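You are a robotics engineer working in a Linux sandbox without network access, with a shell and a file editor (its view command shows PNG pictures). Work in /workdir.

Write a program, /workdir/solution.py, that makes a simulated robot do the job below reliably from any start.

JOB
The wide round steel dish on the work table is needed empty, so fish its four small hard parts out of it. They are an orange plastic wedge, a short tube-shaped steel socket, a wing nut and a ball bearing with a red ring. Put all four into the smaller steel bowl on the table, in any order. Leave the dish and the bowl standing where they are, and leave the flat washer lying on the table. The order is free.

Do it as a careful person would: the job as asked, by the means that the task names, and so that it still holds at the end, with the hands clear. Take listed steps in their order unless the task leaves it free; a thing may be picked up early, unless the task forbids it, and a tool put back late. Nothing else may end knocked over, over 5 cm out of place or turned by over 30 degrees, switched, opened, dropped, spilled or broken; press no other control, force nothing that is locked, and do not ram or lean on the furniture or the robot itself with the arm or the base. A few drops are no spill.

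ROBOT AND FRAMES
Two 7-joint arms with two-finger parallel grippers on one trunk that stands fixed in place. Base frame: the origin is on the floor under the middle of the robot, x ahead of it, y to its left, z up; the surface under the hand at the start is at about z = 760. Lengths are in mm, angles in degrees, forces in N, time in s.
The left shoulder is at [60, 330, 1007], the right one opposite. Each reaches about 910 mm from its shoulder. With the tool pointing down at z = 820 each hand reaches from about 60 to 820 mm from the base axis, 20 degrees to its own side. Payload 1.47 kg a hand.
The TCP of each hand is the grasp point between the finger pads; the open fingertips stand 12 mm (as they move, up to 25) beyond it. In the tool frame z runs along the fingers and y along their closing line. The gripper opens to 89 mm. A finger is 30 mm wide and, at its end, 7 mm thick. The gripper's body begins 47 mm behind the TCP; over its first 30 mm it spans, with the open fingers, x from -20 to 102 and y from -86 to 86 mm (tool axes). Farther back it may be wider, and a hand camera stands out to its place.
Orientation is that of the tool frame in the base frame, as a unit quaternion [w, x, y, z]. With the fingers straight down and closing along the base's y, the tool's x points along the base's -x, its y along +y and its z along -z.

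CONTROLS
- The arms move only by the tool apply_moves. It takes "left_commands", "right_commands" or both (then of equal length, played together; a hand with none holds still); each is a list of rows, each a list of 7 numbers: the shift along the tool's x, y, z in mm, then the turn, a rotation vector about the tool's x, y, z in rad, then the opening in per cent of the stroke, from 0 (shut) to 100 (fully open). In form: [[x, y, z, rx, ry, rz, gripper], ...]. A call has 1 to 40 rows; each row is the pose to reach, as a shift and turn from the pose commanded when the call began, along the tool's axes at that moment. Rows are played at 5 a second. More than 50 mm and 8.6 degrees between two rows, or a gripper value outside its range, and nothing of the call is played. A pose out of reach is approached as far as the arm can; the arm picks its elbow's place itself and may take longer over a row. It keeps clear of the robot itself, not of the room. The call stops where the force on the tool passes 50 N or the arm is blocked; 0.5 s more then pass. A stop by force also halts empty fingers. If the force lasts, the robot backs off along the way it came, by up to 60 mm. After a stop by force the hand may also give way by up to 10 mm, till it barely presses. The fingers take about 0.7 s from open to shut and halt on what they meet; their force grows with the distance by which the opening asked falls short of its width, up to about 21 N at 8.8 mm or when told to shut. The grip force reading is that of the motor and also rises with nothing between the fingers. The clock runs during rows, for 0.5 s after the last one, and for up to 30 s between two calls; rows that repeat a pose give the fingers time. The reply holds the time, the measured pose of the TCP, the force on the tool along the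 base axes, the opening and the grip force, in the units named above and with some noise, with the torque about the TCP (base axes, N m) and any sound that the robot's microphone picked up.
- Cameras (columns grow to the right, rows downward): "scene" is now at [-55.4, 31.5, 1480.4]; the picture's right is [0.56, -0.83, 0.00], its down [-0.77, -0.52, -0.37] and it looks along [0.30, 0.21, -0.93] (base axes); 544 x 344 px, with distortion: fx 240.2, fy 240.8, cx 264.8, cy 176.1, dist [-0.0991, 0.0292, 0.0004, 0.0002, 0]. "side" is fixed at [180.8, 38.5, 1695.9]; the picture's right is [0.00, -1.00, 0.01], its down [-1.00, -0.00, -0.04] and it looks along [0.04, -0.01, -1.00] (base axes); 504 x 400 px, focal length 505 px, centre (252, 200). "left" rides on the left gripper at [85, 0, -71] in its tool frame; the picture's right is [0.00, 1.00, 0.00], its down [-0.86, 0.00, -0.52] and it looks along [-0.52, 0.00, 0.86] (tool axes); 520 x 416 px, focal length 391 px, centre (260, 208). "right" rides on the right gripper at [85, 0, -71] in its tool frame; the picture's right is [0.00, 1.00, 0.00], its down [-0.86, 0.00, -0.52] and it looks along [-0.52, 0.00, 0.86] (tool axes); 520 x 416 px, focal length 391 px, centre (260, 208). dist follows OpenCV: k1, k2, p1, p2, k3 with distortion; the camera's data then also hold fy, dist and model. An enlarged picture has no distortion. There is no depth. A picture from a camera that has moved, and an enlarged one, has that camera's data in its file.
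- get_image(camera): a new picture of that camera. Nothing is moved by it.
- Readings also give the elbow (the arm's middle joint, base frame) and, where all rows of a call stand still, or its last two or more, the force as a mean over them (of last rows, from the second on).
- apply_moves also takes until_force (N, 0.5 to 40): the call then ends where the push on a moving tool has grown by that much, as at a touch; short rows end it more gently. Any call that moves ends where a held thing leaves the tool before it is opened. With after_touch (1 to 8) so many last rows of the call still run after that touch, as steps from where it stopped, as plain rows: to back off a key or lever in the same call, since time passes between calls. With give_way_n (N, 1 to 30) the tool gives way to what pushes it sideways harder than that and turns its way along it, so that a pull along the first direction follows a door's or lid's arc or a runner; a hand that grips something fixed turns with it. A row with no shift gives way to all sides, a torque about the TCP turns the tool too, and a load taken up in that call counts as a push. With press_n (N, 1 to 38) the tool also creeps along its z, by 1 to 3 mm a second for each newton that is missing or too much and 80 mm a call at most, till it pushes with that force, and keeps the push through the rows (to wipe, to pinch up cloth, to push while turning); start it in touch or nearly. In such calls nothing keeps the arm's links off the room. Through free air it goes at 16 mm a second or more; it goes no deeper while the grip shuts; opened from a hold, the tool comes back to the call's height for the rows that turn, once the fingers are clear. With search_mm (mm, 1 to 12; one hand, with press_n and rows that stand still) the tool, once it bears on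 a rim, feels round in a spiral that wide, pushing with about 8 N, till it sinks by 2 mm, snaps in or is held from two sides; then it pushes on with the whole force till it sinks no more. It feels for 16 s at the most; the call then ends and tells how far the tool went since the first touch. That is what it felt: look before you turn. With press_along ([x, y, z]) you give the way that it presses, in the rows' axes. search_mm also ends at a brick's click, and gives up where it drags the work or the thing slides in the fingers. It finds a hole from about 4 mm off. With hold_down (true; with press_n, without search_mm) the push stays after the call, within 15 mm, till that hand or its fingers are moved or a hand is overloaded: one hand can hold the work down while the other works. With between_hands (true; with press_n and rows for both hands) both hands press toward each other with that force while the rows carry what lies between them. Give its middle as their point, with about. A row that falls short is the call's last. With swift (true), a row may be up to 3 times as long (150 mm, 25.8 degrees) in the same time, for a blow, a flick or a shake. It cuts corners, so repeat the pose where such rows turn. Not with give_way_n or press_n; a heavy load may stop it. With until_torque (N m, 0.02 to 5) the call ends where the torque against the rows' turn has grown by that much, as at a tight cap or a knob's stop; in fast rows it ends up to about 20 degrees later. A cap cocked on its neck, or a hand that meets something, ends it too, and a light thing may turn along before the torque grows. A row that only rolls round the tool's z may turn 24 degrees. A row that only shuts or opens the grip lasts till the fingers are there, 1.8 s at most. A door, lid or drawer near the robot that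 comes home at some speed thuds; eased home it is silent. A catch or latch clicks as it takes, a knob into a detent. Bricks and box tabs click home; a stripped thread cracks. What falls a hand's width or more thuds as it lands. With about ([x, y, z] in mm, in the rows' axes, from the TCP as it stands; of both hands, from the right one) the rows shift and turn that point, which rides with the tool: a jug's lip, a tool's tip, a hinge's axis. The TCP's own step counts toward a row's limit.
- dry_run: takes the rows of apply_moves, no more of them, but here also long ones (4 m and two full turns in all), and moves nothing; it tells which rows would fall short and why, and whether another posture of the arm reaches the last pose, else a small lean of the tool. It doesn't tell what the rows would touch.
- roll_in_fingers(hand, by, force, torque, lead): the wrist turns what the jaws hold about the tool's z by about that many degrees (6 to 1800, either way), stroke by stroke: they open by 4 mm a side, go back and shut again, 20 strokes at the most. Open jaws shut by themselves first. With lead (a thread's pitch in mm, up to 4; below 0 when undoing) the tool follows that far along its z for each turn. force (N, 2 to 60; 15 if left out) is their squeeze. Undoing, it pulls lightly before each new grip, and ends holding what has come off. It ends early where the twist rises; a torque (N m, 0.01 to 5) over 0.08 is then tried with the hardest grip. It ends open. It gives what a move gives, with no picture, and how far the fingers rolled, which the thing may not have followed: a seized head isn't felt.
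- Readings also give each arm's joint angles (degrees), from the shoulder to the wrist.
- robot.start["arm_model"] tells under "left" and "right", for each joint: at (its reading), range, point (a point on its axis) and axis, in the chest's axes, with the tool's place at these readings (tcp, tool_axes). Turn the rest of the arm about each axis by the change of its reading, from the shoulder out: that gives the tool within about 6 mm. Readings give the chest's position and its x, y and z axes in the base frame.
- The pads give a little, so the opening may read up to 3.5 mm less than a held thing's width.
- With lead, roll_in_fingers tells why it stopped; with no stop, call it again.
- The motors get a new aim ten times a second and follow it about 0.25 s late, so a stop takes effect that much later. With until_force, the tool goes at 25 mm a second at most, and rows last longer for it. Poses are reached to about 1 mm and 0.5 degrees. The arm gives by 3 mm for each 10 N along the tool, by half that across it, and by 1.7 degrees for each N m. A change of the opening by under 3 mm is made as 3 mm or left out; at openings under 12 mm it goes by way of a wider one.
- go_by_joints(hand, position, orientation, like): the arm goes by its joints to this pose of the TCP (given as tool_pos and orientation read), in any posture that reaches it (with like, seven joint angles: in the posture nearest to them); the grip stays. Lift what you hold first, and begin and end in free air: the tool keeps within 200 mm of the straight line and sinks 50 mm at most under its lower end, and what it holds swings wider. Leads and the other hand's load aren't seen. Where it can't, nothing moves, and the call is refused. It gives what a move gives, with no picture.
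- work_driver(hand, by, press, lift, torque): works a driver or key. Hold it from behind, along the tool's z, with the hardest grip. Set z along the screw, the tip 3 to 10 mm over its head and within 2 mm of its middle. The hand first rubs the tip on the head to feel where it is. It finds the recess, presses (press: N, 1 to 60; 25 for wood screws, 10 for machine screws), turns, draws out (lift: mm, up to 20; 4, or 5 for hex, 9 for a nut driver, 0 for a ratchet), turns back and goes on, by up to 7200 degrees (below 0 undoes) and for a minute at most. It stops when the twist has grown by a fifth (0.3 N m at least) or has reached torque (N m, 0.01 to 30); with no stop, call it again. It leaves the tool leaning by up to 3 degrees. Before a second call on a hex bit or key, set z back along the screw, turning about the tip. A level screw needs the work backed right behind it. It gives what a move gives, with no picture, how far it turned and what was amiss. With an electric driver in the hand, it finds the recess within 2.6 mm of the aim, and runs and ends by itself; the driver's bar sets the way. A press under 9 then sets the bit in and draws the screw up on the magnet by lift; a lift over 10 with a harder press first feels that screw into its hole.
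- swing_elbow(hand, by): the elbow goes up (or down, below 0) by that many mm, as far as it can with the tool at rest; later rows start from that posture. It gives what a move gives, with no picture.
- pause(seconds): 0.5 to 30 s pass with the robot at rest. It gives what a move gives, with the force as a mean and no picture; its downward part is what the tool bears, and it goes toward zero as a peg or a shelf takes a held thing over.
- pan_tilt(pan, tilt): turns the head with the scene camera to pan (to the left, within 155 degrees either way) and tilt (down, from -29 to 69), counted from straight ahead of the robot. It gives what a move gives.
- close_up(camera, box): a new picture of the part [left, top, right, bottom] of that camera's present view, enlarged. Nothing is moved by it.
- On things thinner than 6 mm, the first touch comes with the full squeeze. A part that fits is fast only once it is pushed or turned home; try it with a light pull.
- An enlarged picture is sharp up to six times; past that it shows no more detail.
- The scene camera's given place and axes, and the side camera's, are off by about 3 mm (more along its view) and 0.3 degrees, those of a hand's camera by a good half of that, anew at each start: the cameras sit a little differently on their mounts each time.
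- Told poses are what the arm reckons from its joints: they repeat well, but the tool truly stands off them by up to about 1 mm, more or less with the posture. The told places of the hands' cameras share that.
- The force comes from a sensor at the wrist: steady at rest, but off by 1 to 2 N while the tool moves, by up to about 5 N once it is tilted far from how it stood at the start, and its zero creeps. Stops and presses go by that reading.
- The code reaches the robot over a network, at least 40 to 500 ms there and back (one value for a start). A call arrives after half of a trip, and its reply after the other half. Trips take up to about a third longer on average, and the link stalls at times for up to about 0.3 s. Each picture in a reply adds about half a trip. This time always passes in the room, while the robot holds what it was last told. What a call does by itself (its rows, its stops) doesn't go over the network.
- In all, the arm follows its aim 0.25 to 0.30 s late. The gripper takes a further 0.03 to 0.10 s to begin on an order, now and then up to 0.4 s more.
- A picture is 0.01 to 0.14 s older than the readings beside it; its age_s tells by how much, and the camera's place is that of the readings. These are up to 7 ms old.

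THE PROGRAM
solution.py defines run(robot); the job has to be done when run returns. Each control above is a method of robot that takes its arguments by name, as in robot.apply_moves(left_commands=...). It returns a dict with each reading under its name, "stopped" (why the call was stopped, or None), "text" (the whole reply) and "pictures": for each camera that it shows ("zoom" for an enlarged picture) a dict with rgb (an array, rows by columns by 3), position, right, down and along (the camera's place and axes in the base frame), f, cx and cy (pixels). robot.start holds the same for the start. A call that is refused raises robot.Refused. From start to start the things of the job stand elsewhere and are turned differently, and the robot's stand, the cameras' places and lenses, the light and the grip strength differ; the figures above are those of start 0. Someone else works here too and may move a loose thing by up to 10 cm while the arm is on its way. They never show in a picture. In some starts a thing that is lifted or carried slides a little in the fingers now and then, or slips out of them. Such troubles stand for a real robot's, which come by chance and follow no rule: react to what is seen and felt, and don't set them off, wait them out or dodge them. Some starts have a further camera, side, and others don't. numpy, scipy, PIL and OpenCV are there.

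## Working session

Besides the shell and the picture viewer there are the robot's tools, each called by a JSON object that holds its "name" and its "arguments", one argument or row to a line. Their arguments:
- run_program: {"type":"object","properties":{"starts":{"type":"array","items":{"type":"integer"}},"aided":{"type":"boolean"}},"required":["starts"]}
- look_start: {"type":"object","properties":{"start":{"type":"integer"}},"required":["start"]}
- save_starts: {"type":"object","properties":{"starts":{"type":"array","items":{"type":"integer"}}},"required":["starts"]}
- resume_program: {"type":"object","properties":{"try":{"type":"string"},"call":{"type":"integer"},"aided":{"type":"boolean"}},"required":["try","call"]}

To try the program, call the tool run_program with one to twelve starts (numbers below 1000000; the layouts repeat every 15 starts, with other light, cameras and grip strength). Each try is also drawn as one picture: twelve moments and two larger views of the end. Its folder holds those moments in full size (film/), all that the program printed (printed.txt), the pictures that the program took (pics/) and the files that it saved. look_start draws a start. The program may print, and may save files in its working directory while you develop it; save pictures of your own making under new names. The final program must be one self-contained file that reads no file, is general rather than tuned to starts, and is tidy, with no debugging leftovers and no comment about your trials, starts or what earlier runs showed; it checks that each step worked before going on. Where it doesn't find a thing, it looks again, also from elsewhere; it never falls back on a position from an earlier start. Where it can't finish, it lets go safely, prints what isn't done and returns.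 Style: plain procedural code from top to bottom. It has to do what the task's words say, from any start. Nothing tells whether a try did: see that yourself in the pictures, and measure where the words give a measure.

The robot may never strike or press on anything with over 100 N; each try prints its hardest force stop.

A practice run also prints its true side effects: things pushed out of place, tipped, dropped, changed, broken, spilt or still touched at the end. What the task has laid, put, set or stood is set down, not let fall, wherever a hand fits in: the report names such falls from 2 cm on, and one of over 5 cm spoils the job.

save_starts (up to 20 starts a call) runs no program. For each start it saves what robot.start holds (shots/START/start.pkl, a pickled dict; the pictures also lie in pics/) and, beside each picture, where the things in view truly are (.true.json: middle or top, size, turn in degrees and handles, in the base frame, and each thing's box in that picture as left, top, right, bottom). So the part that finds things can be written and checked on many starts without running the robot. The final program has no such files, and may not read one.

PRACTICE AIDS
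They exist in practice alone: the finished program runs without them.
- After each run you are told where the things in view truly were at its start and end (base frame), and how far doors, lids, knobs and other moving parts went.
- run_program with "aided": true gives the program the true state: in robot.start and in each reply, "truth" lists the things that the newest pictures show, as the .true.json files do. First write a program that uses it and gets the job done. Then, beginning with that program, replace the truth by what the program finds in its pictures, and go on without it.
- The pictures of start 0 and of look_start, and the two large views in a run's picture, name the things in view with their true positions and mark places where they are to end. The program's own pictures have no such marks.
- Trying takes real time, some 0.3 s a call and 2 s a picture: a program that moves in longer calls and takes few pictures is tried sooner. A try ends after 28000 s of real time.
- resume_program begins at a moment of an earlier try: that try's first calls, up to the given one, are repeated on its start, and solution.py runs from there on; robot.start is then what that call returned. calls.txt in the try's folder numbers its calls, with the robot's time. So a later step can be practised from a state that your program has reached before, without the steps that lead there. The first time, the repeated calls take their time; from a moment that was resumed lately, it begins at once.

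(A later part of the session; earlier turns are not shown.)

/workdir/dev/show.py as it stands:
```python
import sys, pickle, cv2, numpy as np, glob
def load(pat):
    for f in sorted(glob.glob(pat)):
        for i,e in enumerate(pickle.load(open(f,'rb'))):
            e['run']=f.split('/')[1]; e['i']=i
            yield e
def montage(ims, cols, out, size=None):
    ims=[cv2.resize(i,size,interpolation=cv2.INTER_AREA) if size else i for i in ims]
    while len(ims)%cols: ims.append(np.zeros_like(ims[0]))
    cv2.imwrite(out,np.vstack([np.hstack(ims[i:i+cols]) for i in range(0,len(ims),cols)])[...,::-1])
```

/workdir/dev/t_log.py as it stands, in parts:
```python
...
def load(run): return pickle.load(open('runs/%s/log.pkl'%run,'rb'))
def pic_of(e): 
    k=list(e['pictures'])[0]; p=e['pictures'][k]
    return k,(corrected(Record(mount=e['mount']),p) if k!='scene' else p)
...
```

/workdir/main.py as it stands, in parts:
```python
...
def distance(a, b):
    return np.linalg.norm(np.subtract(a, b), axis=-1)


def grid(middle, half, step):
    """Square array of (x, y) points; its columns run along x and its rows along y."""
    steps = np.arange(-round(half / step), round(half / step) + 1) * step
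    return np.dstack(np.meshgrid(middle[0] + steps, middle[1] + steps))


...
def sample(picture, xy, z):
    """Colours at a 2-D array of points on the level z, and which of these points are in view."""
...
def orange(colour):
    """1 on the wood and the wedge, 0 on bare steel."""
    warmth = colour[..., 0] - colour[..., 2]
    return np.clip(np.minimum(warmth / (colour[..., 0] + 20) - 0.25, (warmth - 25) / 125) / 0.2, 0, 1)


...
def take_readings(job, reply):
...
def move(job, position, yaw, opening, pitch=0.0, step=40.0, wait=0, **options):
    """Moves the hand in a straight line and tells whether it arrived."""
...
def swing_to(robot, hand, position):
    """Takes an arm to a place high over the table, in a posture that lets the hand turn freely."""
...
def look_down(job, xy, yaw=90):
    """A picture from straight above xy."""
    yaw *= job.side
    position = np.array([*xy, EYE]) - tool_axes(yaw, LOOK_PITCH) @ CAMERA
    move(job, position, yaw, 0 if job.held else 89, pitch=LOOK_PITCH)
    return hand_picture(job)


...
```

```bash
cd /workdir && cat dev/build.sh dev/harness.py dev/t_log.py dev/t_pics.py && ls runs
```

```text
#!/bin/bash
# usage: build.sh SLIPS CHANCE LO HI SEED [hookfile]
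cd /workdir
{ cat main.py; echo; echo "SLIPS, CHANCE, RANGE, SEED = $1, $2, ($3, $4), $5"; [ -n "$6" ] && cat $6; cat dev/harness.py; } > solution.py
python -c "import solution"


# ================= dev harness
import pickle as _pickle, time as _time
_NAMES = {"bearing": "ball bearing", "socket": "socket", "wing nut": "wing nut", "wedge": "printed wedge", "dish": "sorting dish", "bowl": "magnetic parts bowl", "washer": "washer"}
_run = run
def run(robot):
    T, LOG, OUT, S = {}, [], [], {"slips": 0}
    rng = np.random.default_rng(int(abs(robot.start["left_tool_pos"][0]) * 10) + SEED)
    def say(*a): OUT.append(" ".join(str(x) for x in a))
    class Proxy:
        Refused = robot.Refused
        start = robot.start
        def __getattr__(self, name):
            def call(**kw):
                job = S.get("job")
                if name == "apply_moves" and job is not None and job.held and S["slips"] < SLIPS and not kw.get("until_force"):
                    key = job.hand + "_commands"; rows = kw[key]
                    if np.hypot(*rows[-1][:2]) > 60 and abs(rows[-1][2]) < 15 and rng.uniform() < CHANCE:
                        S["slips"] += 1
                        f = rng.uniform(*RANGE); n = max(1, int(np.ceil(f * len(rows))))
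                        part = [[v * f * (k + 1) / n for v in rows[-1][:6]] + [0] for k in range(n)]
                        g = (job.gap + 8) / 0.888
                        part += [part[-1][:6] + [g]] * 2
                        robot.apply_moves(**{key: part})
                        r = robot.apply_moves(**{key: [[0, 0, -20, 0, 0, 0, g], [0, 0, -20, 0, 0, 0, 0]]})
                        r["stopped"] = "forced slip"; say("FORCED%.2f" % f)
                        return r
                r = getattr(robot, name)(**kw)
                for t in r.get("truth", []):
                    if "size" in t: T[t["name"]] = t
                if "clock" in r: S["clock"] = r["clock"]
                if r.get("stopped") and "as was asked" not in r["stopped"]: say("STOP[" + r["stopped"][:60] + "]")
                if "out of reach" in r.get("text", ""): say("UNREACHED")
                if r.get("pictures") and job is not None:
                    LOG.append(dict(pictures=r["pictures"], truth=dict(T), mount=job.mount, centres=dict(job.centres), clock=S.get("clock"), n=len(OUT)))
                return r
            return call
    G = globals()
    def wrap(name, after):
        fn = G.get("_orig_" + name, G[name]); G["_orig_" + name] = fn
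        def new(*a, **k):
            S["job"] = a[0]
            r = fn(*a, **k); after(r, *a); return r
        G[name] = new
    def err(name, xy):
        t = T.get(_NAMES[name]); return "?" if t is None else "%.1f" % distance(t["centre"][:2], xy)
    wrap("survey", lambda r, job: say(job.hand, "scene", err("dish", job.centres["dish"]), err("bowl", job.centres["bowl"])))
    wrap("calibrate", lambda r, job: say("mount", np.round(job.mount, 1)))
    def on_grip(g, job):
        if g: say("\n ", g.part.shape.part, "#%d" % [s is g.part.shape for s in SHAPES].index(True), "T" if g.part.floor == TABLE else "D", "s%.2f" % g.part.score, "e" + err(g.part.shape.part, g.part.xy), "t%s" % T.get(_NAMES[g.part.shape.part], {}).get("tilt"), "m%.1f" % g.merit, "o%d" % g.offset[0])
    wrap("next_grip", on_grip)
    wrap("pick", lambda r, job, g: say("gap%.1f" % job.gap if r else "FAIL" if job.failed and job.failed[-1] is g else "LOST" if g.part.shape.part in job.last_seen and job.gap < 1.5 else "doubt"))
    wrap("plan_place", lambda p, job, *a: S.update(touch=p.touch))
    wrap("lower", lambda h, job, *a: say("h%.0f/%.0f" % (h, S["touch"])))
    wrap("search", lambda r, job, name, near, radius: say("\n  search", name, radius, "found" if r else "NONE"))
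    wrap("take_stock", lambda r, job: S.update(stock={k: round(float(v.score), 2) for k, v in r[0].items()}))
    if "hook" in G: hook(G, S, T, say, robot)
    t0 = _time.process_time()
    try:
        _run(Proxy())
    finally:
        if "magnetic parts bowl" in T:
            b = np.array(T["magnetic parts bowl"]["centre"])
            say("\n  end", {n: (int(distance(T[_NAMES[n]]["centre"][:2], b[:2])), int(T[_NAMES[n]]["centre"][2] - FLOOR)) for n in PARTS if _NAMES[n] in T})
        say(list(S.get("stock", {}).values()), "clock", S.get("clock"), "cpu %.0f" % (_time.process_time() - t0))
        print(" ".join(OUT))
        _pickle.dump(LOG, open("log.pkl", "wb"))
import sys,pickle; sys.path.insert(0,'dev'); sys.path.insert(0,'.')
from show import montage
from main import *
def load(run): return pickle.load(open('runs/%s/log.pkl'%run,'rb'))
def pic_of(e): 
    k=list(e['pictures'])[0]; p=e['pictures'][k]
    return k,(corrected(Record(mount=e['mount']),p) if k!='scene' else p)
def draw(pic,parts):
    im=pic['rgb'].copy()
    for k,(n,f) in enumerate(parts.items()):
        for c in f.shape.outlines:
            P=np.column_stack([c[:,:2]@turn(f.yaw).T+f.xy,f.floor+c[:,2]])
            cv2.polylines(im,[np.int32(np.column_stack(project(pic,P))*8-4)],True,(0,255,0),1,cv2.LINE_AA,3)
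        cv2.putText(im,'%s %.2f'%(n,f.score),(3,36+18*k),0,0.55,(0,255,255),1)
    return im
if __name__=='__main__':
    for run in sys.argv[1:]:
        for i,e in enumerate(load(run)):
            k,pic=pic_of(e)
            if k in('scene','zoom'): continue
            for v,n in((DISH,'sorting dish'),(BOWL,'magnetic parts bowl')):
                t=np.array(e['truth'][n]['centre'][:2])
                if distance(pic['position'][:2],t)>110: continue
                c,r,sh=fit_rim(pic,v,t)
                if sh>0.3: print(i,v.name,'cam z %.0f'%pic['position'][2],np.round(c-t,1),'r %.1f share %.2f'%(r,sh),np.round(pic['right'],1))
import sys; sys.path.insert(0,'dev')
from t_log import *
# args: run:idx[:mode]  mode b/d/t
ims=[]
for a in sys.argv[1:]:
    run,i,*m=a.split(':'); e=load(run)[int(i)]; k,pic=pic_of(e); parts={}
    C=e['centres']
    if m and m[0] in 'bd':
        v=BOWL if m[0]=='b' else DISH; c=C[v.name]
        parts=find_parts(pic,c,round(v.view)-6,FLOOR,SHAPES,0.15,lambda xy:distance(xy,c)<v.view)
    elif m:
        parts=find_parts(pic,pic['position'][:2],70 if pic['f']<700 else 36,TABLE,SHAPES+[WASHER],0.2,lambda xy:np.all([distance(xy,C[v.name])>v.radius+3 for v in(DISH,BOWL)],axis=0))
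    im=draw(pic,parts); cv2.putText(im,a,(3,16),0,0.5,(255,255,255),1); ims.append(cv2.resize(im,(520,416)))
montage(ims,3,'view/g.png')
002_start0
003_start0
004_start0
004_start1
004_start2
004_start3
005_start10
005_start2
005_start4
005_start5
005_start6
005_start7
005_start8
005_start9
006_start11
006_start12
006_start13
006_start14
006_start15
006_start16
007_start0
007_start3
008_start1
008_start2
008_start4
008_start7
009_start1
```

```bash
cd /workdir && ls runs/008_start4 shots | head -60 && cat runs/008_start4/printed.txt | head -40 && python - <<'E'
import json,glob
t=json.load(open(glob.glob('shots/4/pics/*scene.true.json')[0]))
print(t if not isinstance(t,list) else '\n'.join(str(x) for x in t))
E
```

```text
runs/008_start4:
calls.txt
film
film.png
log.pkl
pics
printed.txt
solution.py

shots:
0
1
10
11
12
13
14
15
16
17
18
19
2
3
4
5
6
7
8
9
Not in the bowl: wedge
left scene 4.0 7.3 mount [-1.3  2.  -1. ] 
  bearing #0 D s0.82 e0.8 t0 m5.6 o-6 gap41.6 FORCED0.52 
  search bearing 160 found 
  bearing #0 T s0.86 e0.7 t0 m5.6 o-6 gap42.0 FORCED0.77 
  socket #9 D s0.67 e1.6 t0 m5.5 o0 gap19.2 h-0/0 
  wing nut #5 D s0.72 e1.4 t0 m4.8 o-4 gap12.4 h9/9 
  wedge #11 D s0.92 e0.7 t0 m4.7 o4 gap16.0 FORCED0.53 
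  search wedge 800 found 
  wedge #11 T s0.39 e219.4 t0 m4.0 o8 UNREACHED FAIL 
  search wedge 800 found 
  wedge #11 T s0.46 e222.9 t0 m4.2 o-6 FAIL 
  search wedge 800 found 
  wedge #11 T s0.46 e222.9 t0 m0.7 o-12 UNREACHED FAIL 
  search wedge 800 found 
  wedge #11 T s0.46 e222.9 t0 m0.5 o-8 FAIL 
  search wedge 800 found 
  wedge #11 T s0.49 e222.4 t0 m0.4 o10 gap4.4 FORCED0.17 
  search wedge 800 found 
  wedge #11 T s0.40 e225.0 t0 m4.9 o-4 UNREACHED FAIL 
  search wedge 800 found 
  wedge #11 T s0.42 e225.0 t0 m1.9 o-4 UNREACHED FAIL 
  search wedge 800 found 
  wedge #11 T s0.45 e225.0 t0 m1.3 o-12 UNREACHED FAIL UNREACHED 
  search wedge 800 found 
  wedge #11 T s0.40 e225.8 t0 m4.9 o-4 doubt 
  search wedge 800 found 
  wedge #11 T s0.40 e243.3 t0 m0.2 o-10 FAIL 
  search wedge 800 found 
  wedge #11 T s0.40 e244.7 t0 m-3.6 o-12 doubt 
  search wedge 800 found 
  wedge #11 T s0.42 e243.7 t0 m-2.8 o-10 FAIL 
  search wedge 800 found 
  wedge #11 T s0.39 e243.7 t0 m-5.8 o-10 FAIL 
  search wedge 800 found 
  wedge #11 T s0.45 e243.3 t0 m-8.8 o-10 FAIL 
  search wedge 800 found 
  wedge #11 T s0.41 e440.8 t0 m0.2 o-10 doubt 
  search wedge 800 found 
  wedge #11 T s0.41 e441.0 t0 m0.2 o-10 FAIL 
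{'time_s': 0.0, 'things': [{'name': 'printed wedge', 'centre': [382.0, -107.0, 775.0], 'size': [26.0, 16.0, 9.0], 'yaw': -90.0, 'tilt': 0, 'foot_top_z': [771.0, 780.0], 'box': [264, 191, 272, 198]}, {'name': 'magnetic parts bowl', 'centre': [407.0, 96.0, 777.0], 'size': [94.0, 92.0, 35.0], 'yaw': -89.0, 'tilt': 0, 'foot_top_z': [760.0, 795.0], 'box': [190, 183, 219, 210]}, {'name': 'socket', 'centre': [436.0, -108.0, 785.0], 'size': [19.0, 18.0, 28.0], 'yaw': -90.0, 'tilt': 0, 'foot_top_z': [771.0, 799.0], 'box': [262, 174, 268, 183]}, {'name': 'wing nut', 'centre': [380.0, -54.0, 781.0], 'size': [38.0, 12.0, 19.0], 'yaw': -90.0, 'tilt': 0, 'foot_top_z': [771.0, 790.0], 'box': [246, 194, 258, 201]}, {'name': 'ball bearing', 'centre': [432.0, -54.0, 777.0], 'size': [42.0, 42.0, 12.0], 'yaw': -90.0, 'tilt': 0, 'foot_top_z': [771.0, 783.0], 'box': [243, 178, 256, 191]}, {'name': 'open key', 'centre': [518.0, -270.0, 820.0], 'moves': 'slides', 'axis': [0.0, 0.0, -1.0], 'now': -0.0, 'shut_open': [0.0, 3.0], 'box': [303, 144, 309, 150]}, {'name': 'close key', 'centre': [518.0, -303.0, 820.0], 'moves': 'slides', 'axis': [0.0, 0.0, -1.0], 'now': -0.0, 'shut_open': [0.0, 3.0], 'box': [312, 143, 318, 148]}, {'name': 'cycle key', 'centre': [518.0, -336.0, 820.0], 'moves': 'slides', 'axis': [0.0, 0.0, -1.0], 'now': -0.0, 'shut_open': [0.0, 3.0], 'box': [320, 141, 327, 146]}, {'name': 'mode switch', 'centre': [520.0, -376.0, 823.0], 'handles': [[520.0, -376.0, 825.0]], 'moves': 'slides', 'axis': [0.0, -1.0, 0.0], 'now': 0.0, 'shut_open': [0.0, 16.0]}, {'name': 'washer', 'centre': [368.0, -300.0, 761.0], 'size': [24.0, 24.0, 3.0], 'yaw': -90.0, 'tilt': 0, 'foot_top_z': [760.0, 763.0], 'box': [321, 187, 329, 193]}, {'name': 'claw driver', 'centre': [540.0, -330.0, 788.0], 'size': [170.0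, 110.0, 56.0], 'yaw': -90.0, 'tilt': 0, 'foot_top_z': [760.0, 816.0], 'box': [293, 127, 347, 164]}, {'name': 'driver power switch', 'centre': [562.0, -376.0, 823.0], 'handles': [[562.0, -376.0, 825.0]], 'moves': 'slides', 'axis': [0.0, -1.0, 0.0], 'now': 0.0, 'shut_open': [0.0, 16.0]}, {'name': 'sorting dish', 'centre': [408.0, -80.0, 781.0], 'size': [150.0, 146.0, 43.0], 'yaw': -90.0, 'tilt': 0, 'foot_top_z': [760.0, 803.0], 'box': [235, 166, 282, 208]}, {'name': 'kitchen scale tare button', 'centre': [514.0, 215.0, 779.0], 'handles': [[514.0, 215.0, 781.0]], 'moves': 'slides', 'axis': [0.0, 0.0, -1.0], 'now': -0.0, 'shut_open': [0.0, 2.0]}, {'name': 'wooden test cylinder', 'centre': [680.0, -255.0, 815.0], 'size': [72.0, 72.0, 110.0], 'yaw': -90.0, 'tilt': 0, 'foot_top_z': [760.0, 870.0], 'box': [280, 100, 301, 134]}, {'name': 'driver mains cord', 'centre': [765.0, -273.0, 917.0], 'corners': [[821.0, -230.0, 1219.0], [821.0, -230.0, 1219.0], [595.0, -370.0, 780.0], [595.0, -370.0, 780.0]], 'top_z': 1220.0, 'box': [276, -10, 320, 129]}]}
```

View /workdir/start0/pics/000_side.png

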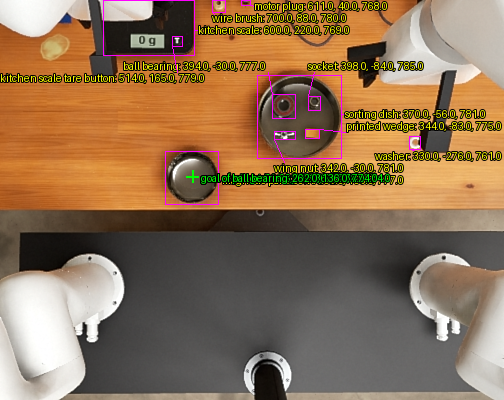

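```bash
cd /workdir && python - <<'E'
import sys; sys.path.insert(0,'dev')
from t_log import *
L=load('008_start4')
print(len(L))
for i,e in enumerate(L[:110]):
    k,p=pic_of(e)
    if k=='zoom' and i>30: print(i,k,np.round(p['position']),round(p['f']),e['truth']['printed wedge']['centre'],end=' | ')
E
```

```text
577
32 zoom [ 410.   95. 1040.] 1174 [382.0, -107.0, 775.0] | 34 zoom [ 411.  -79. 1041.] 781 [382.0, -107.0, 775.0] | 37 zoom [ 409.   96. 1041.] 1168 [415.0, -4.0, 764.0] | 39 zoom [ 411.  -79. 1040.] 781 [415.0, -4.0, 764.0] | 41 zoom [ 402.   13. 1040.] 586 [415.0, -4.0, 764.0] | 43 zoom [ 418.   -4. 1040.] 973 [415.0, -4.0, 764.0] | 45 zoom [ 402.  -62. 1040.] 781 [415.0, -4.0, 764.0] | 47 zoom [ 328.   14. 1040.] 586 [415.0, -4.0, 764.0] | 49 zoom [ 476.   13. 1040.] 585 [415.0, -4.0, 764.0] | 51 zoom [ 418.   -3. 1040.] 973 [415.0, -4.0, 764.0] | 53 zoom [ 402.   88. 1041.] 586 [415.0, -4.0, 764.0] | 55 zoom [ 417.   33. 1041.] 973 [415.0, -4.0, 764.0] | 57 zoom [ 326.  -62. 1041.] 585 [415.0, -4.0, 764.0] | 59 zoom [ 478.  -61. 1040.] 585 [415.0, -4.0, 764.0] | 61 zoom [ 325.   88. 1039.] 587 [415.0, -4.0, 764.0] | 63 zoom [ 478.   89. 1040.] 585 [415.0, -4.0, 764.0] | 65 zoom [ 402. -137. 1040.] 586 [415.0, -4.0, 764.0] | 67 zoom [ 413. -170. 1040.] 977 [415.0, -4.0, 764.0] | 69 zoom [ 252.   13. 1040.] 585 [415.0, -4.0, 764.0] | 71 zoom [ 553.   13. 1039.] 587 [415.0, -4.0, 764.0] | 73 zoom [ 617.   72. 1041.] 973 [415.0, -4.0, 764.0] | 75 zoom [ 402.  164. 1039.] 586 [415.0, -4.0, 764.0] | 77 zoom [ 326. -137. 1040.] 585 [415.0, -4.0, 764.0] | 79 zoom [ 476. -136. 1040.] 586 [415.0, -4.0, 764.0] | 81 zoom [ 253.  -61. 1040.] 585 [415.0, -4.0, 764.0] | 83 zoom [ 552.  -63. 1040.] 585 [415.0, -4.0, 764.0] | 85 zoom [ 617. -105. 1040.] 973 [415.0, -4.0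, 764.0] | 87 zoom [ 410.   96. 1041.] 1168 [415.0, -4.0, 764.0] | 89 zoom [ 411.  -79. 1040.] 781 [415.0, -4.0, 764.0] | 91 zoom [ 624.  -75. 1040.] 586 [415.0, -4.0, 764.0] | 93 zoom [ 639.   -6. 1040.] 977 [415.0, -4.0, 764.0] | 96 zoom [ 409.   95. 1041.] 1168 [415.0, -4.0, 764.0] | 98 zoom [ 411.  -81. 1040.] 781 [415.0, -4.0, 764.0] | 100 zoom [ 639.   -5. 1040.] 586 [415.0, -4.0, 764.0] | 102 zoom [ 639.   -5. 1041.] 977 [415.0, -4.0, 764.0] | 104 zoom [ 409.   94. 1041.] 1169 [415.0, -4.0, 764.0] | 106 zoom [ 410.  -80. 1041.] 781 [415.0, -4.0, 764.0] | 108 zoom [ 640.   -5. 1041.] 587 [415.0, -4.0, 764.0] | 
```

```bash
cd /workdir && python dev/t_pics.py 008_start4:41:t 008_start4:43:t 008_start4:53:t 008_start4:55:t 008_start4:73:t 008_start4:93:t
```

```text
(no output)
```

View /workdir/view/g.png

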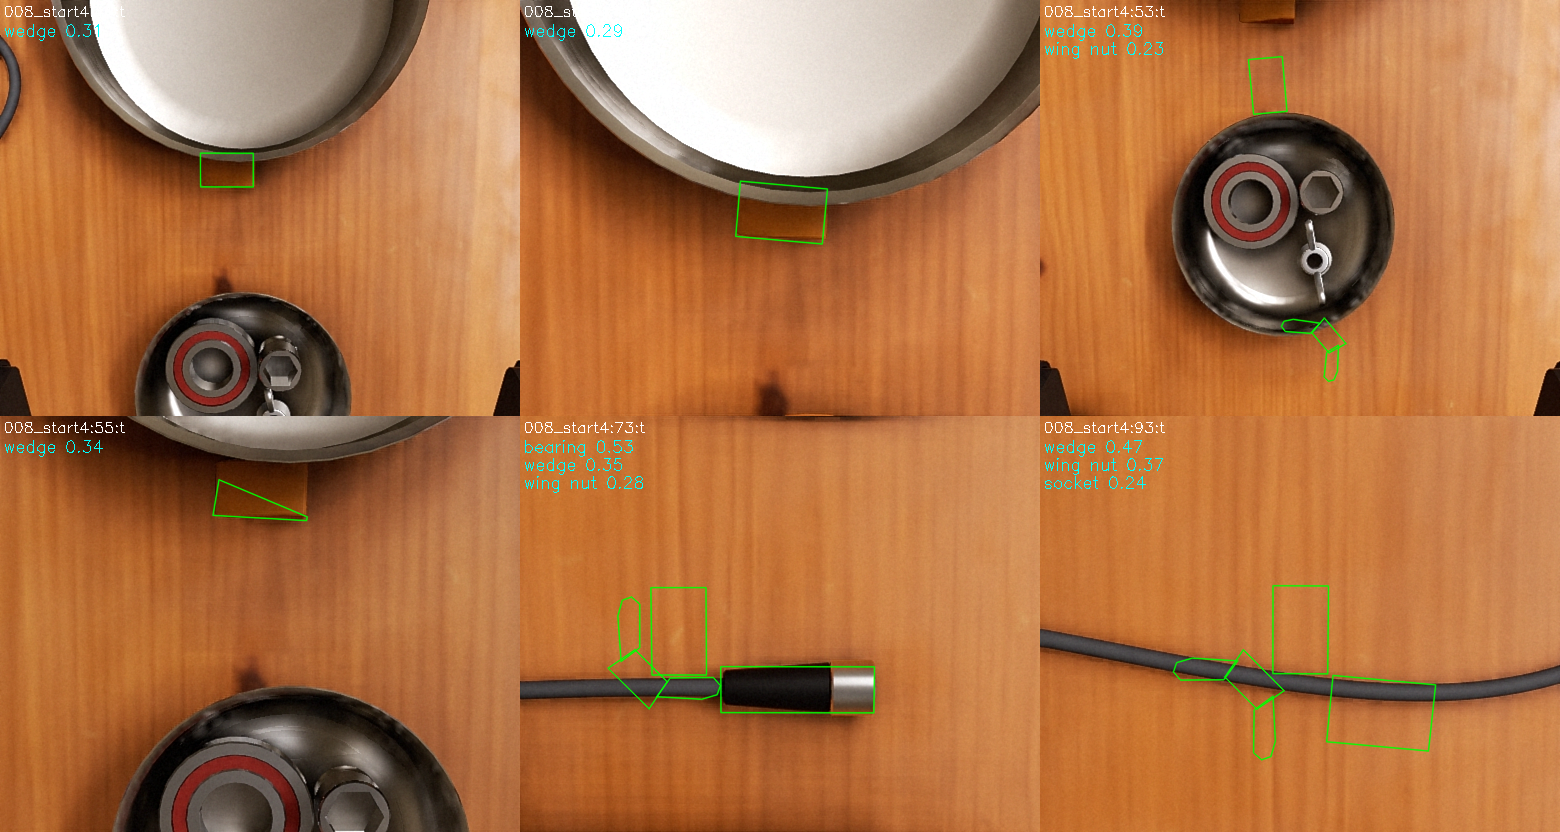

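```bash
cd /workdir && cat dev/show.py dev/t_match.py | head -80; cat > dev/t_col.py <<'E'
import sys,glob; sys.path.insert(0,'dev')
from t_log import *
ims=[]
for run in sorted(glob.glob('runs/00[5678]_*')):
    L=pickle.load(open(run+'/log.pkl','rb')); n=0; last=None
    for i,e in enumerate(L[:80]):
        T=e['truth'] if isinstance(e['truth'],dict) else {t['name']:t for t in e['truth']}
        w=T.get('printed wedge')
        if not w or w['centre'][2]>769: continue
        for k,p in e['pictures'].items():
            if k!='zoom' or distance(p['position'][:2],w['centre'][:2])>60: continue
            if last is not None and distance(last,w['centre'][:2])<3: continue
            last=w['centre'][:2]
            xy=grid(w['centre'][:2],40,0.5); c,seen=sample(p,xy,766)
            r=distance(xy,w['centre'][:2])
            a=np.median(c[r<5],axis=0); b=np.median(c[(r>20)&(r<30)&(orange(c)>0.5)],axis=0)
            print(run,i,w['tilt'],a.round(),b.round(),'B/R %.2f %.2f'%(a[2]/a[0],b[2]/b[0]),'G/R %.2f %.2f'%(a[1]/a[0],b[1]/b[0]))
            s=cv2.GaussianBlur(c,(0,0),1.5); f=(s[...,2]+5)/(s[...,1]+5)
            ims.append(cv2.resize(np.hstack([np.uint8(c),np.uint8(np.clip(np.dstack([f]*3)*300,0,255))]),None,fx=1.2,fy=1.2))
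montage(ims,4,'view/g.png')
E
python dev/t_col.py
```

```text
import sys, pickle, cv2, numpy as np, glob
def load(pat):
    for f in sorted(glob.glob(pat)):
        for i,e in enumerate(pickle.load(open(f,'rb'))):
            e['run']=f.split('/')[1]; e['i']=i
            yield e
def montage(ims, cols, out, size=None):
    ims=[cv2.resize(i,size,interpolation=cv2.INTER_AREA) if size else i for i in ims]
    while len(ims)%cols: ims.append(np.zeros_like(ims[0]))
    cv2.imwrite(out,np.vstack([np.hstack(ims[i:i+cols]) for i in range(0,len(ims),cols)])[...,::-1])
import sys,time; sys.path.insert(0,'dev'); sys.path.insert(0,'.')
from show import load
from main import *
from multiprocessing import Pool
cv2.setNumThreads(1)
NM={"bearing": "ball bearing", "socket": "socket", "wing nut": "wing nut", "wedge": "printed wedge","washer":"washer"}
ALL=SHAPES+[WASHER]
def one(e):
    pic=e['pictures']['zoom']; tr=e['truth']; d=np.array(tr['sorting dish']['centre'][:2]); b=np.array(tr['magnetic parts bowl']['centre'][:2])
    mid=pic['position'][:2]
    indish=distance(mid,d)<70
    if indish:
        c,_,share=fit_rim(pic,DISH,d)
        if share>0.3: d=c
        half=57; mid=d; fs=find_parts(pic,d,half,FLOOR,SHAPES,0.12,lambda xy:distance(xy,d)<63)
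    else:
        half=36 if pic['f']>1000 else 60
        fs=find_parts(pic,mid,half,TABLE,ALL,0.12,lambda xy:(distance(xy,d)>77.5)&(distance(xy,b)>50))
    out=[]; where='dish' if indish else 'table'
    for n,f in fs.items():
        t=tr.get(NM[n]); u,v=project(pic,[*f.xy,775])
        good=t is not None and distance(f.xy,t['centre'][:2])<7
        if good and not(60<u<460 and 60<v<356): continue
        out.append((where,n,[s is f.shape for s in ALL].index(True),bool(good),float(f.score),e['run'][9:]+':%d'%e['i']))
    for n in NM:
        if NM[n] not in tr: continue
        c=np.array(tr[NM[n]]['centre']); u,v=project(pic,c)
        if not(65<u<455 and 65<v<351) or np.abs(c[:2]-mid).max()>half-4: continue
        if indish!=(distance(c[:2],d)<70) or distance(c[:2],b)<45: continue
        if not any(o[1]==n and o[3] for o in out): print('missed',where,n,e['run'],e['i'])
    return out
es=[e for e in load('runs/00[56]*/log.pkl') if (e['tag'].startswith('part') and e['tag'].endswith('zoom') or e['tag'] in('dish_zoom','table_zoom','lost_zoom')) and not (e['tag']=='dish_zoom' and e['run'].startswith('005') and 3<e['i']<17)]
t0=time.time()
R=sum(Pool(2).map(one,es),[])
print(len(es),time.time()-t0)
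for k in sorted({r[:3] for r in R}):
    g=sorted([r for r in R if r[:3]==k and r[3]],key=lambda r:r[4]); f=sorted([r for r in R if r[:3]==k and not r[3]],key=lambda r:-r[4])
    print(*k,len(g),'low',*['%.2f(%s)'%r[4:] for r in g[:2]],'| false',*['%.2f(%s)'%r[4:] for r in f[:3]])
runs/006_start11 14 0 [213. 127.  47.] [198. 108.  46.] B/R 0.22 0.23 G/R 0.60 0.54
runs/006_start12 6 0 [189. 115.  32.] [179. 105.  47.] B/R 0.17 0.26 G/R 0.61 0.59
runs/006_start12 38 0 [200. 131.  46.] [190. 119.  58.] B/R 0.23 0.31 G/R 0.66 0.63
runs/006_start13 14 0 [248. 178.  73.] [232. 157.  82.] B/R 0.29 0.35 G/R 0.72 0.68
runs/006_start14 10 156 [215. 149.  65.] [196. 120.  57.] B/R 0.30 0.29 G/R 0.70 0.61
runs/006_start15 14 0 [185. 111.  30.] [170. 102.  46.] B/R 0.16 0.27 G/R 0.60 0.60
runs/006_start16 14 0 [192. 138.  59.] [172. 109.  53.] B/R 0.31 0.31 G/R 0.72 0.63
runs/006_start16 38 0 [100.  54.  14.] [147.  86.  39.] B/R 0.15 0.27 G/R 0.55 0.58
runs/008_start4 41 0 [105.  47.   5.] [166.  89.  43.] B/R 0.05 0.26 G/R 0.45 0.54
```

View /workdir/view/g.png

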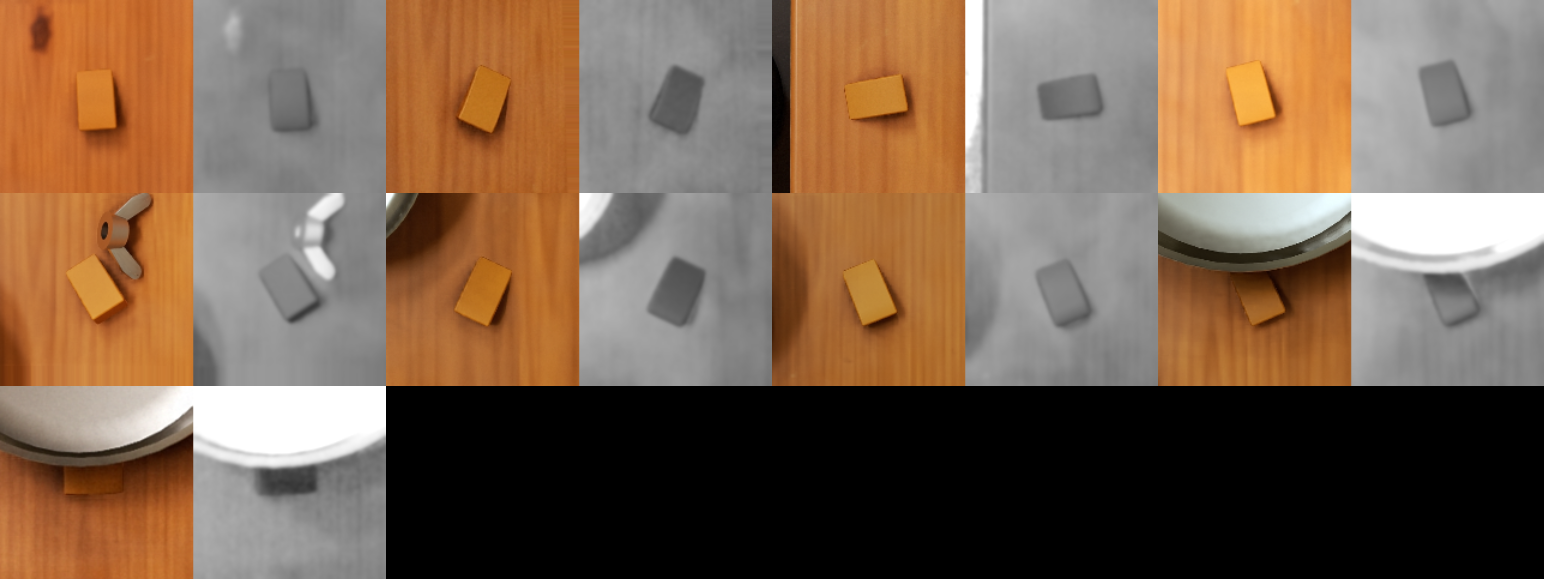

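```bash
cd /workdir && cat dev/probe1.py; head -c 2500 runs/009_start1/printed.txt; cut -c1-110 runs/008_start1/calls.txt | head -50
```

```text
_run0 = run
def run(robot):
    job = Record(robot=robot, hand="left", side=1, held=None, mount=np.zeros(3))
    def J(tag, r=None):
        r = r or robot.pause(seconds=0.5)
        take_readings(job, r)
        print(tag, np.round(r["left_joint angles"]).astype(int).tolist(), np.round(job.position), round(job.yaw), round(job.pitch))
        return r
    J("now")
    take_readings(job, J("swing", swing_to(robot, "left", [400, 200, 1080])))
    for yaw in (90, 25, 185):
        look_down(job, (370, -171), yaw); J("look%d" % yaw)
    look_down(job, (336, 229)); J("bowl")
    look_down(job, (370, -171)); J("dish")
    print(move(job, [394, -145, 840], 20, 50)); J("hover")
    look_down(job, (370, -171)); J("dish")
    J("swing", swing_to(robot, "left", [370, -150, 1000]))
    print(move(job, [394, -145, 840], 20, 50)); J("hover")
    print(move(job, [336, 229, 840], 190, 50)); J("carry")
    look_down(job, (336, 229)); J("bowl")
    look_down(job, (370, -171)); J("dish")
    print(move(job, [394, -145, 840], 20, 50)); J("hover")
    print(robot.start.keys())
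now [157, -23, -102, 123, -14, 32, -30] [ 372. -124.  939.] 90 25
swing [21, -22, 0, 120, 0, 82, -69] [ 400.  200. 1080.] 90 0
look90 [36, 6, 16, 122, 24, 35, -56] [ 369. -124.  938.] 90 25
look25 [30, 34, 21, 79, 13, 77, -110] [ 413. -151.  940.] 25 25
look185 [69, 16, 2, 105, -30, 57, 92] [ 323. -175.  940.] 185 25
bowl [59, -71, -59, 155, -33, 70, -57] [336. 276. 939.] 90 25
dish [157, -23, -102, 123, -12, 32, -30] [ 371. -124.  938.] 90 25
False
hover [175, -72, -91, 96, -66, 83, -50] [ 388. -138.  868.] 40 7
dish [155, -68, -82, 118, -68, 61, 4] [ 369. -124.  940.] 90 25
swing [56, 19, 2, 87, -1, 74, -32] [ 370. -151. 1000.] 90 0
True
hover [45, 29, 12, 100, -7, 52, -101] [ 393. -144.  840.] 20 0
True
carry [26, -22, -7, 162, -4, 40, 33] [337. 229. 840.] 190 0
bowl [46, -55, -48, 157, -16, 62, -72] [335. 276. 939.] 90 25
dish [96, 8, -45, 122, 35, 38, -63] [ 370. -123.  941.] 90 25
True
hover [84, 34, -35, 98, 24, 55, -120] [ 394. -146.  840.] 20 0
dict_keys(['stopped', 'text', 'clock', 'left_tool_pos', 'left_orientation', 'left_ft_force', 'left_moment', 'left_finger_gap', 'left_grip_force', 'left_joint angles', 'left_elbow', 'right_tool_pos', 'right_orientation', 'right_ft_force', 'right_moment', 'right_finger_gap', 'right_grip_force', 'right_joint angles', 'right_elbow', 'chest position', 'chest axes', 'head pan, tilt', '2.00 times; it has an f, cx and cy of its own', 'truth', 'pictures', 'arm_model'])
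1 2.7 s go_by_joints
2 5.4 s go_by_joints
3 6.6 s pan_tilt
4 6.9 s get_image
5 10.2 s go_by_joints
6 12.7 s apply_moves
7 13.0 s get_image
8 14.2 s apply_moves
9 14.5 s get_image
10 18.0 s apply_moves
11 18.3 s get_image
12 23.6 s apply_moves
13 23.8 s get_image
14 28.1 s apply_moves
15 28.5 s get_image
16 28.9 s close_up
17 34.2 s apply_moves
18 34.4 s get_image
19 34.8 s close_up
20 42.9 s apply_moves
21 46.6 s apply_moves
22 46.9 s get_image
23 47.3 s close_up
24 52.5 s apply_moves
25 52.7 s get_image
26 53.1 s close_up
27 61.5 s apply_moves
28 64.6 s apply_moves
29 64.8 s get_image
30 65.2 s close_up
31 70.3 s apply_moves
32 70.5 s get_image
33 70.9 s close_up
34 78.9 s apply_moves
35 81.9 s apply_moves
36 82.2 s get_image
37 82.6 s close_up
38 88.1 s apply_moves
39 88.3 s get_image
40 88.8 s close_up
41 97.1 s apply_moves
42 100.8 s apply_moves
43 101.2 s get_image
44 101.6 s close_up
45 107.2 s apply_moves
46 107.4 s get_image
47 107.8 s close_up
48 117.6 s apply_moves
49 120.6 s apply_moves
50 120.8 s get_image
```

```bash
cd /workdir && cat > dev/probe2.py <<'E'
_run0 = run
def run(robot):
    job = Record(robot=robot, hand="left", side=1, held=None, mount=np.zeros(3))
    def J(tag, r=None):
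        r = r or robot.pause(seconds=0.5)
        take_readings(job, r)
        print(tag, np.round(r["left_joint angles"]).astype(int).tolist(), np.round(job.position), round(job.yaw), round(job.pitch), r["left_elbow"], r["clock"])
        return r
    def up():
        try:
            r = J(" up", robot.swing_elbow(hand="left", by=200)); print(r["text"][:120].replace("\n", " "))
        except robot.Refused as e: print("refused", e)
    J("now"); up()
    look_down(job, (370, -171)); J("dish"); up()
    print(move(job, [394, -145, 840], 20, 50)); J("hover")
    take_readings(job, J("swing", swing_to(robot, "left", [370, -150, 1000])))
    look_down(job, (336, 229), 25); J("bowl25")
    look_down(job, (370, -171)); J("dish")
    look_down(job, (336, 229), 50); J("bowl50")
    look_down(job, (370, -171)); J("dish")
    look_down(job, (336, 229), 130); J("bowl130")
    look_down(job, (370, -171)); J("dish"); up()
E
cat main.py dev/probe2.py > solution.py
```

```text
(no output)
```

{"name": "resume_program", "arguments": {
  "try": "008_start1",
  "call": 14,
  "aided": true
}}

```text
start 1: the program ran to its end; ended at 75 s after 28 calls; force stops 0; side effects: none; picture: runs/010_start1/film.png
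truly, at the start (base frame, mm): printed wedge middle [344.0, -198.0, 775.0], turned -90.0 degrees; magnetic parts bowl middle [336.0, 229.0, 777.0], turned 35.0 degrees; socket middle [398.0, -199.0, 785.0], turned -90.0 degrees; wing nut middle [342.0, -145.0, 781.0], turned -90.0 degrees; ball bearing middle [394.0, -145.0, 777.0], turned -90.0 degrees; cycle key middle [518.0, -336.0, 820.0], slid to -0.0 (shut 0.0, open 3.0); close key middle [518.0, -303.0, 820.0], slid to -0.0 (shut 0.0, open 3.0); mode switch middle [520.0, -376.0, 823.0], slid to 0.0 (shut 0.0, open 16.0); open key middle [518.0, -270.0, 820.0], slid to -0.0 (shut 0.0, open 3.0); kitchen scale tare button middle [514.0, 215.0, 779.0], slid to -0.0 (shut 0.0, open 2.0); motor plug middle [611.0, 90.0, 768.0], turned -90.0 degrees; driver power switch middle [562.0, -376.0, 823.0], slid to 0.0 (shut 0.0, open 16.0); claw driver middle [540.0, -330.0, 788.0], turned -90.0 degrees; washer middle [330.0, -391.0, 761.0], turned -90.0 degrees; sorting dish middle [370.0, -171.0, 781.0], turned -90.0 degrees; kitchen scale middle [600.0, 270.0, 769.0], turned -90.0 degrees
truly, at the end (base frame, mm): printed wedge middle [344.0, -198.0, 775.0], turned -90.0 degrees; magnetic parts bowl middle [336.0, 229.0, 777.0], turned 35.0 degrees; socket middle [398.0, -199.0, 785.0], turned -90.0 degrees; wing nut middle [342.0, -145.0, 781.0], turned -90.0 degrees; ball bearing middle [394.0, -145.0, 777.0], turned -90.0 degrees; sorting dish middle [370.0, -171.0, 781.0], turned -90.0 degrees; open key middle [518.0, -270.0, 820.0], slid to -0.0 (shut 0.0, open 3.0); close key middle [518.0, -303.0, 820.0], slid to -0.0 (shut 0.0, open 3.0); cycle key middle [518.0, -336.0, 820.0], slid to -0.0 (shut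 0.0, open 3.0); claw driver middle [540.0, -330.0, 788.0], turned -90.0 degrees; mode switch middle [520.0, -376.0, 823.0], slid to 0.0 (shut 0.0, open 16.0); washer middle [330.0, -391.0, 761.0], turned -90.0 degrees; wooden test cylinder middle [680.0, -255.0, 815.0], turned -90.0 degrees; motor plug middle [611.0, 90.0, 768.0], turned -90.0 degrees; motor lead middle [692.0, -56.0, 763.0]; steel base plate middle [523.0, -522.0, 766.0], turned -90.0 degrees
truly, parts that move: cycle key slides from 0 (shut) to 3 (open) mm: -0 at the start, -0 to -0 on the way, -0 at the end; close key slides from 0 (shut) to 3 (open) mm: -0 at the start, -0 to -0 on the way, -0 at the end; mode switch slides from 0 (shut) to 16 (open) mm: 0 at the start, 0 to 0 on the way, 0 at the end; open key slides from 0 (shut) to 3 (open) mm: -0 at the start, -0 to -0 on the way, -0 at the end; kitchen scale tare button slides from 0 (shut) to 2 (open) mm: -0 at the start, -0 to -0 on the way, -0 at the end; driver power switch slides from 0 (shut) to 16 (open) mm: 0 at the start, 0 to 0 on the way, 0 at the end
now [60, -70, -58, 154, -33, 70, -56] [338. 275. 940.] 90 25 [-34.0, 583.0, 1132.9] 29.5
 up [-3, -36, -4, 155, 25, 65, -108] [338. 275. 940.] 90 25 [-69.2, 328.2, 1274.9] 31.6
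clock: 31.6 left_tool_pos: [338.2, 275.2, 940.1] left_orientation: [-0.153, -0.689, 0.692, -0.153] left_ft_force: [-0.2,
dish [20, 6, 32, 123, 22, 34, -54] [ 370. -124.  939.] 90 25 [121.0, 278.0, 1294.0] 36.4
 up [20, 6, 32, 123, 22, 34, -54] [ 370. -124.  939.] 90 25 [121.0, 278.0, 1294.0] 37.4
clock: 37.4 left_tool_pos: [370.5, -123.7, 939.3] left_orientation: [0.153, 0.691, -0.689, 0.154] left_ft_force: [-0.1, 
True
hover [28, 33, 32, 98, -21, 55, -92] [ 393. -145.  840.] 20 0 [221.0, 212.0, 1228.0] 42.2
swing [56, 19, 2, 87, 0, 74, -32] [ 370. -150. 1001.] 90 0 [140.0, 210.0, 1267.0] 44.4
bowl25 [32, -9, -26, 129, 9, 80, -151] [379. 250. 940.] 25 25 [73.0, 349.0, 1304.0] 49.2
dish [50, 6, 2, 122, 26, 35, -58] [ 370. -124.  938.] 90 25 [109.9, 266.9, 1293.9] 53.8
bowl50 [33, -19, -32, 138, 11, 74, -131] [367. 265. 940.] 50 25 [32.0, 381.0, 1298.9] 58.5
dish [51, 5, 1, 123, 27, 35, -58] [ 369. -124.  939.] 90 25 [108.9, 267.9, 1293.9] 63.1
bowl130 [14, -66, -14, 173, 5, 54, -46] [308. 264. 942.] 130 25 [-177.0, 402.0, 1172.0] 68.4
dish [54, 5, -2, 122, 27, 36, -58] [ 371. -123.  940.] 90 25 [108.0, 267.1, 1294.0] 73.7
 up [54, 5, -2, 122, 27, 36, -58] [ 371. -123.  940.] 90 25 [108.0, 267.1, 1294.0] 74.7
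clock: 74.7 left_tool_pos: [370.6, -122.6, 939.6] left_orientation: [0.155, 0.691, -0.689, 0.152] left_ft_force: [0.0, -
```

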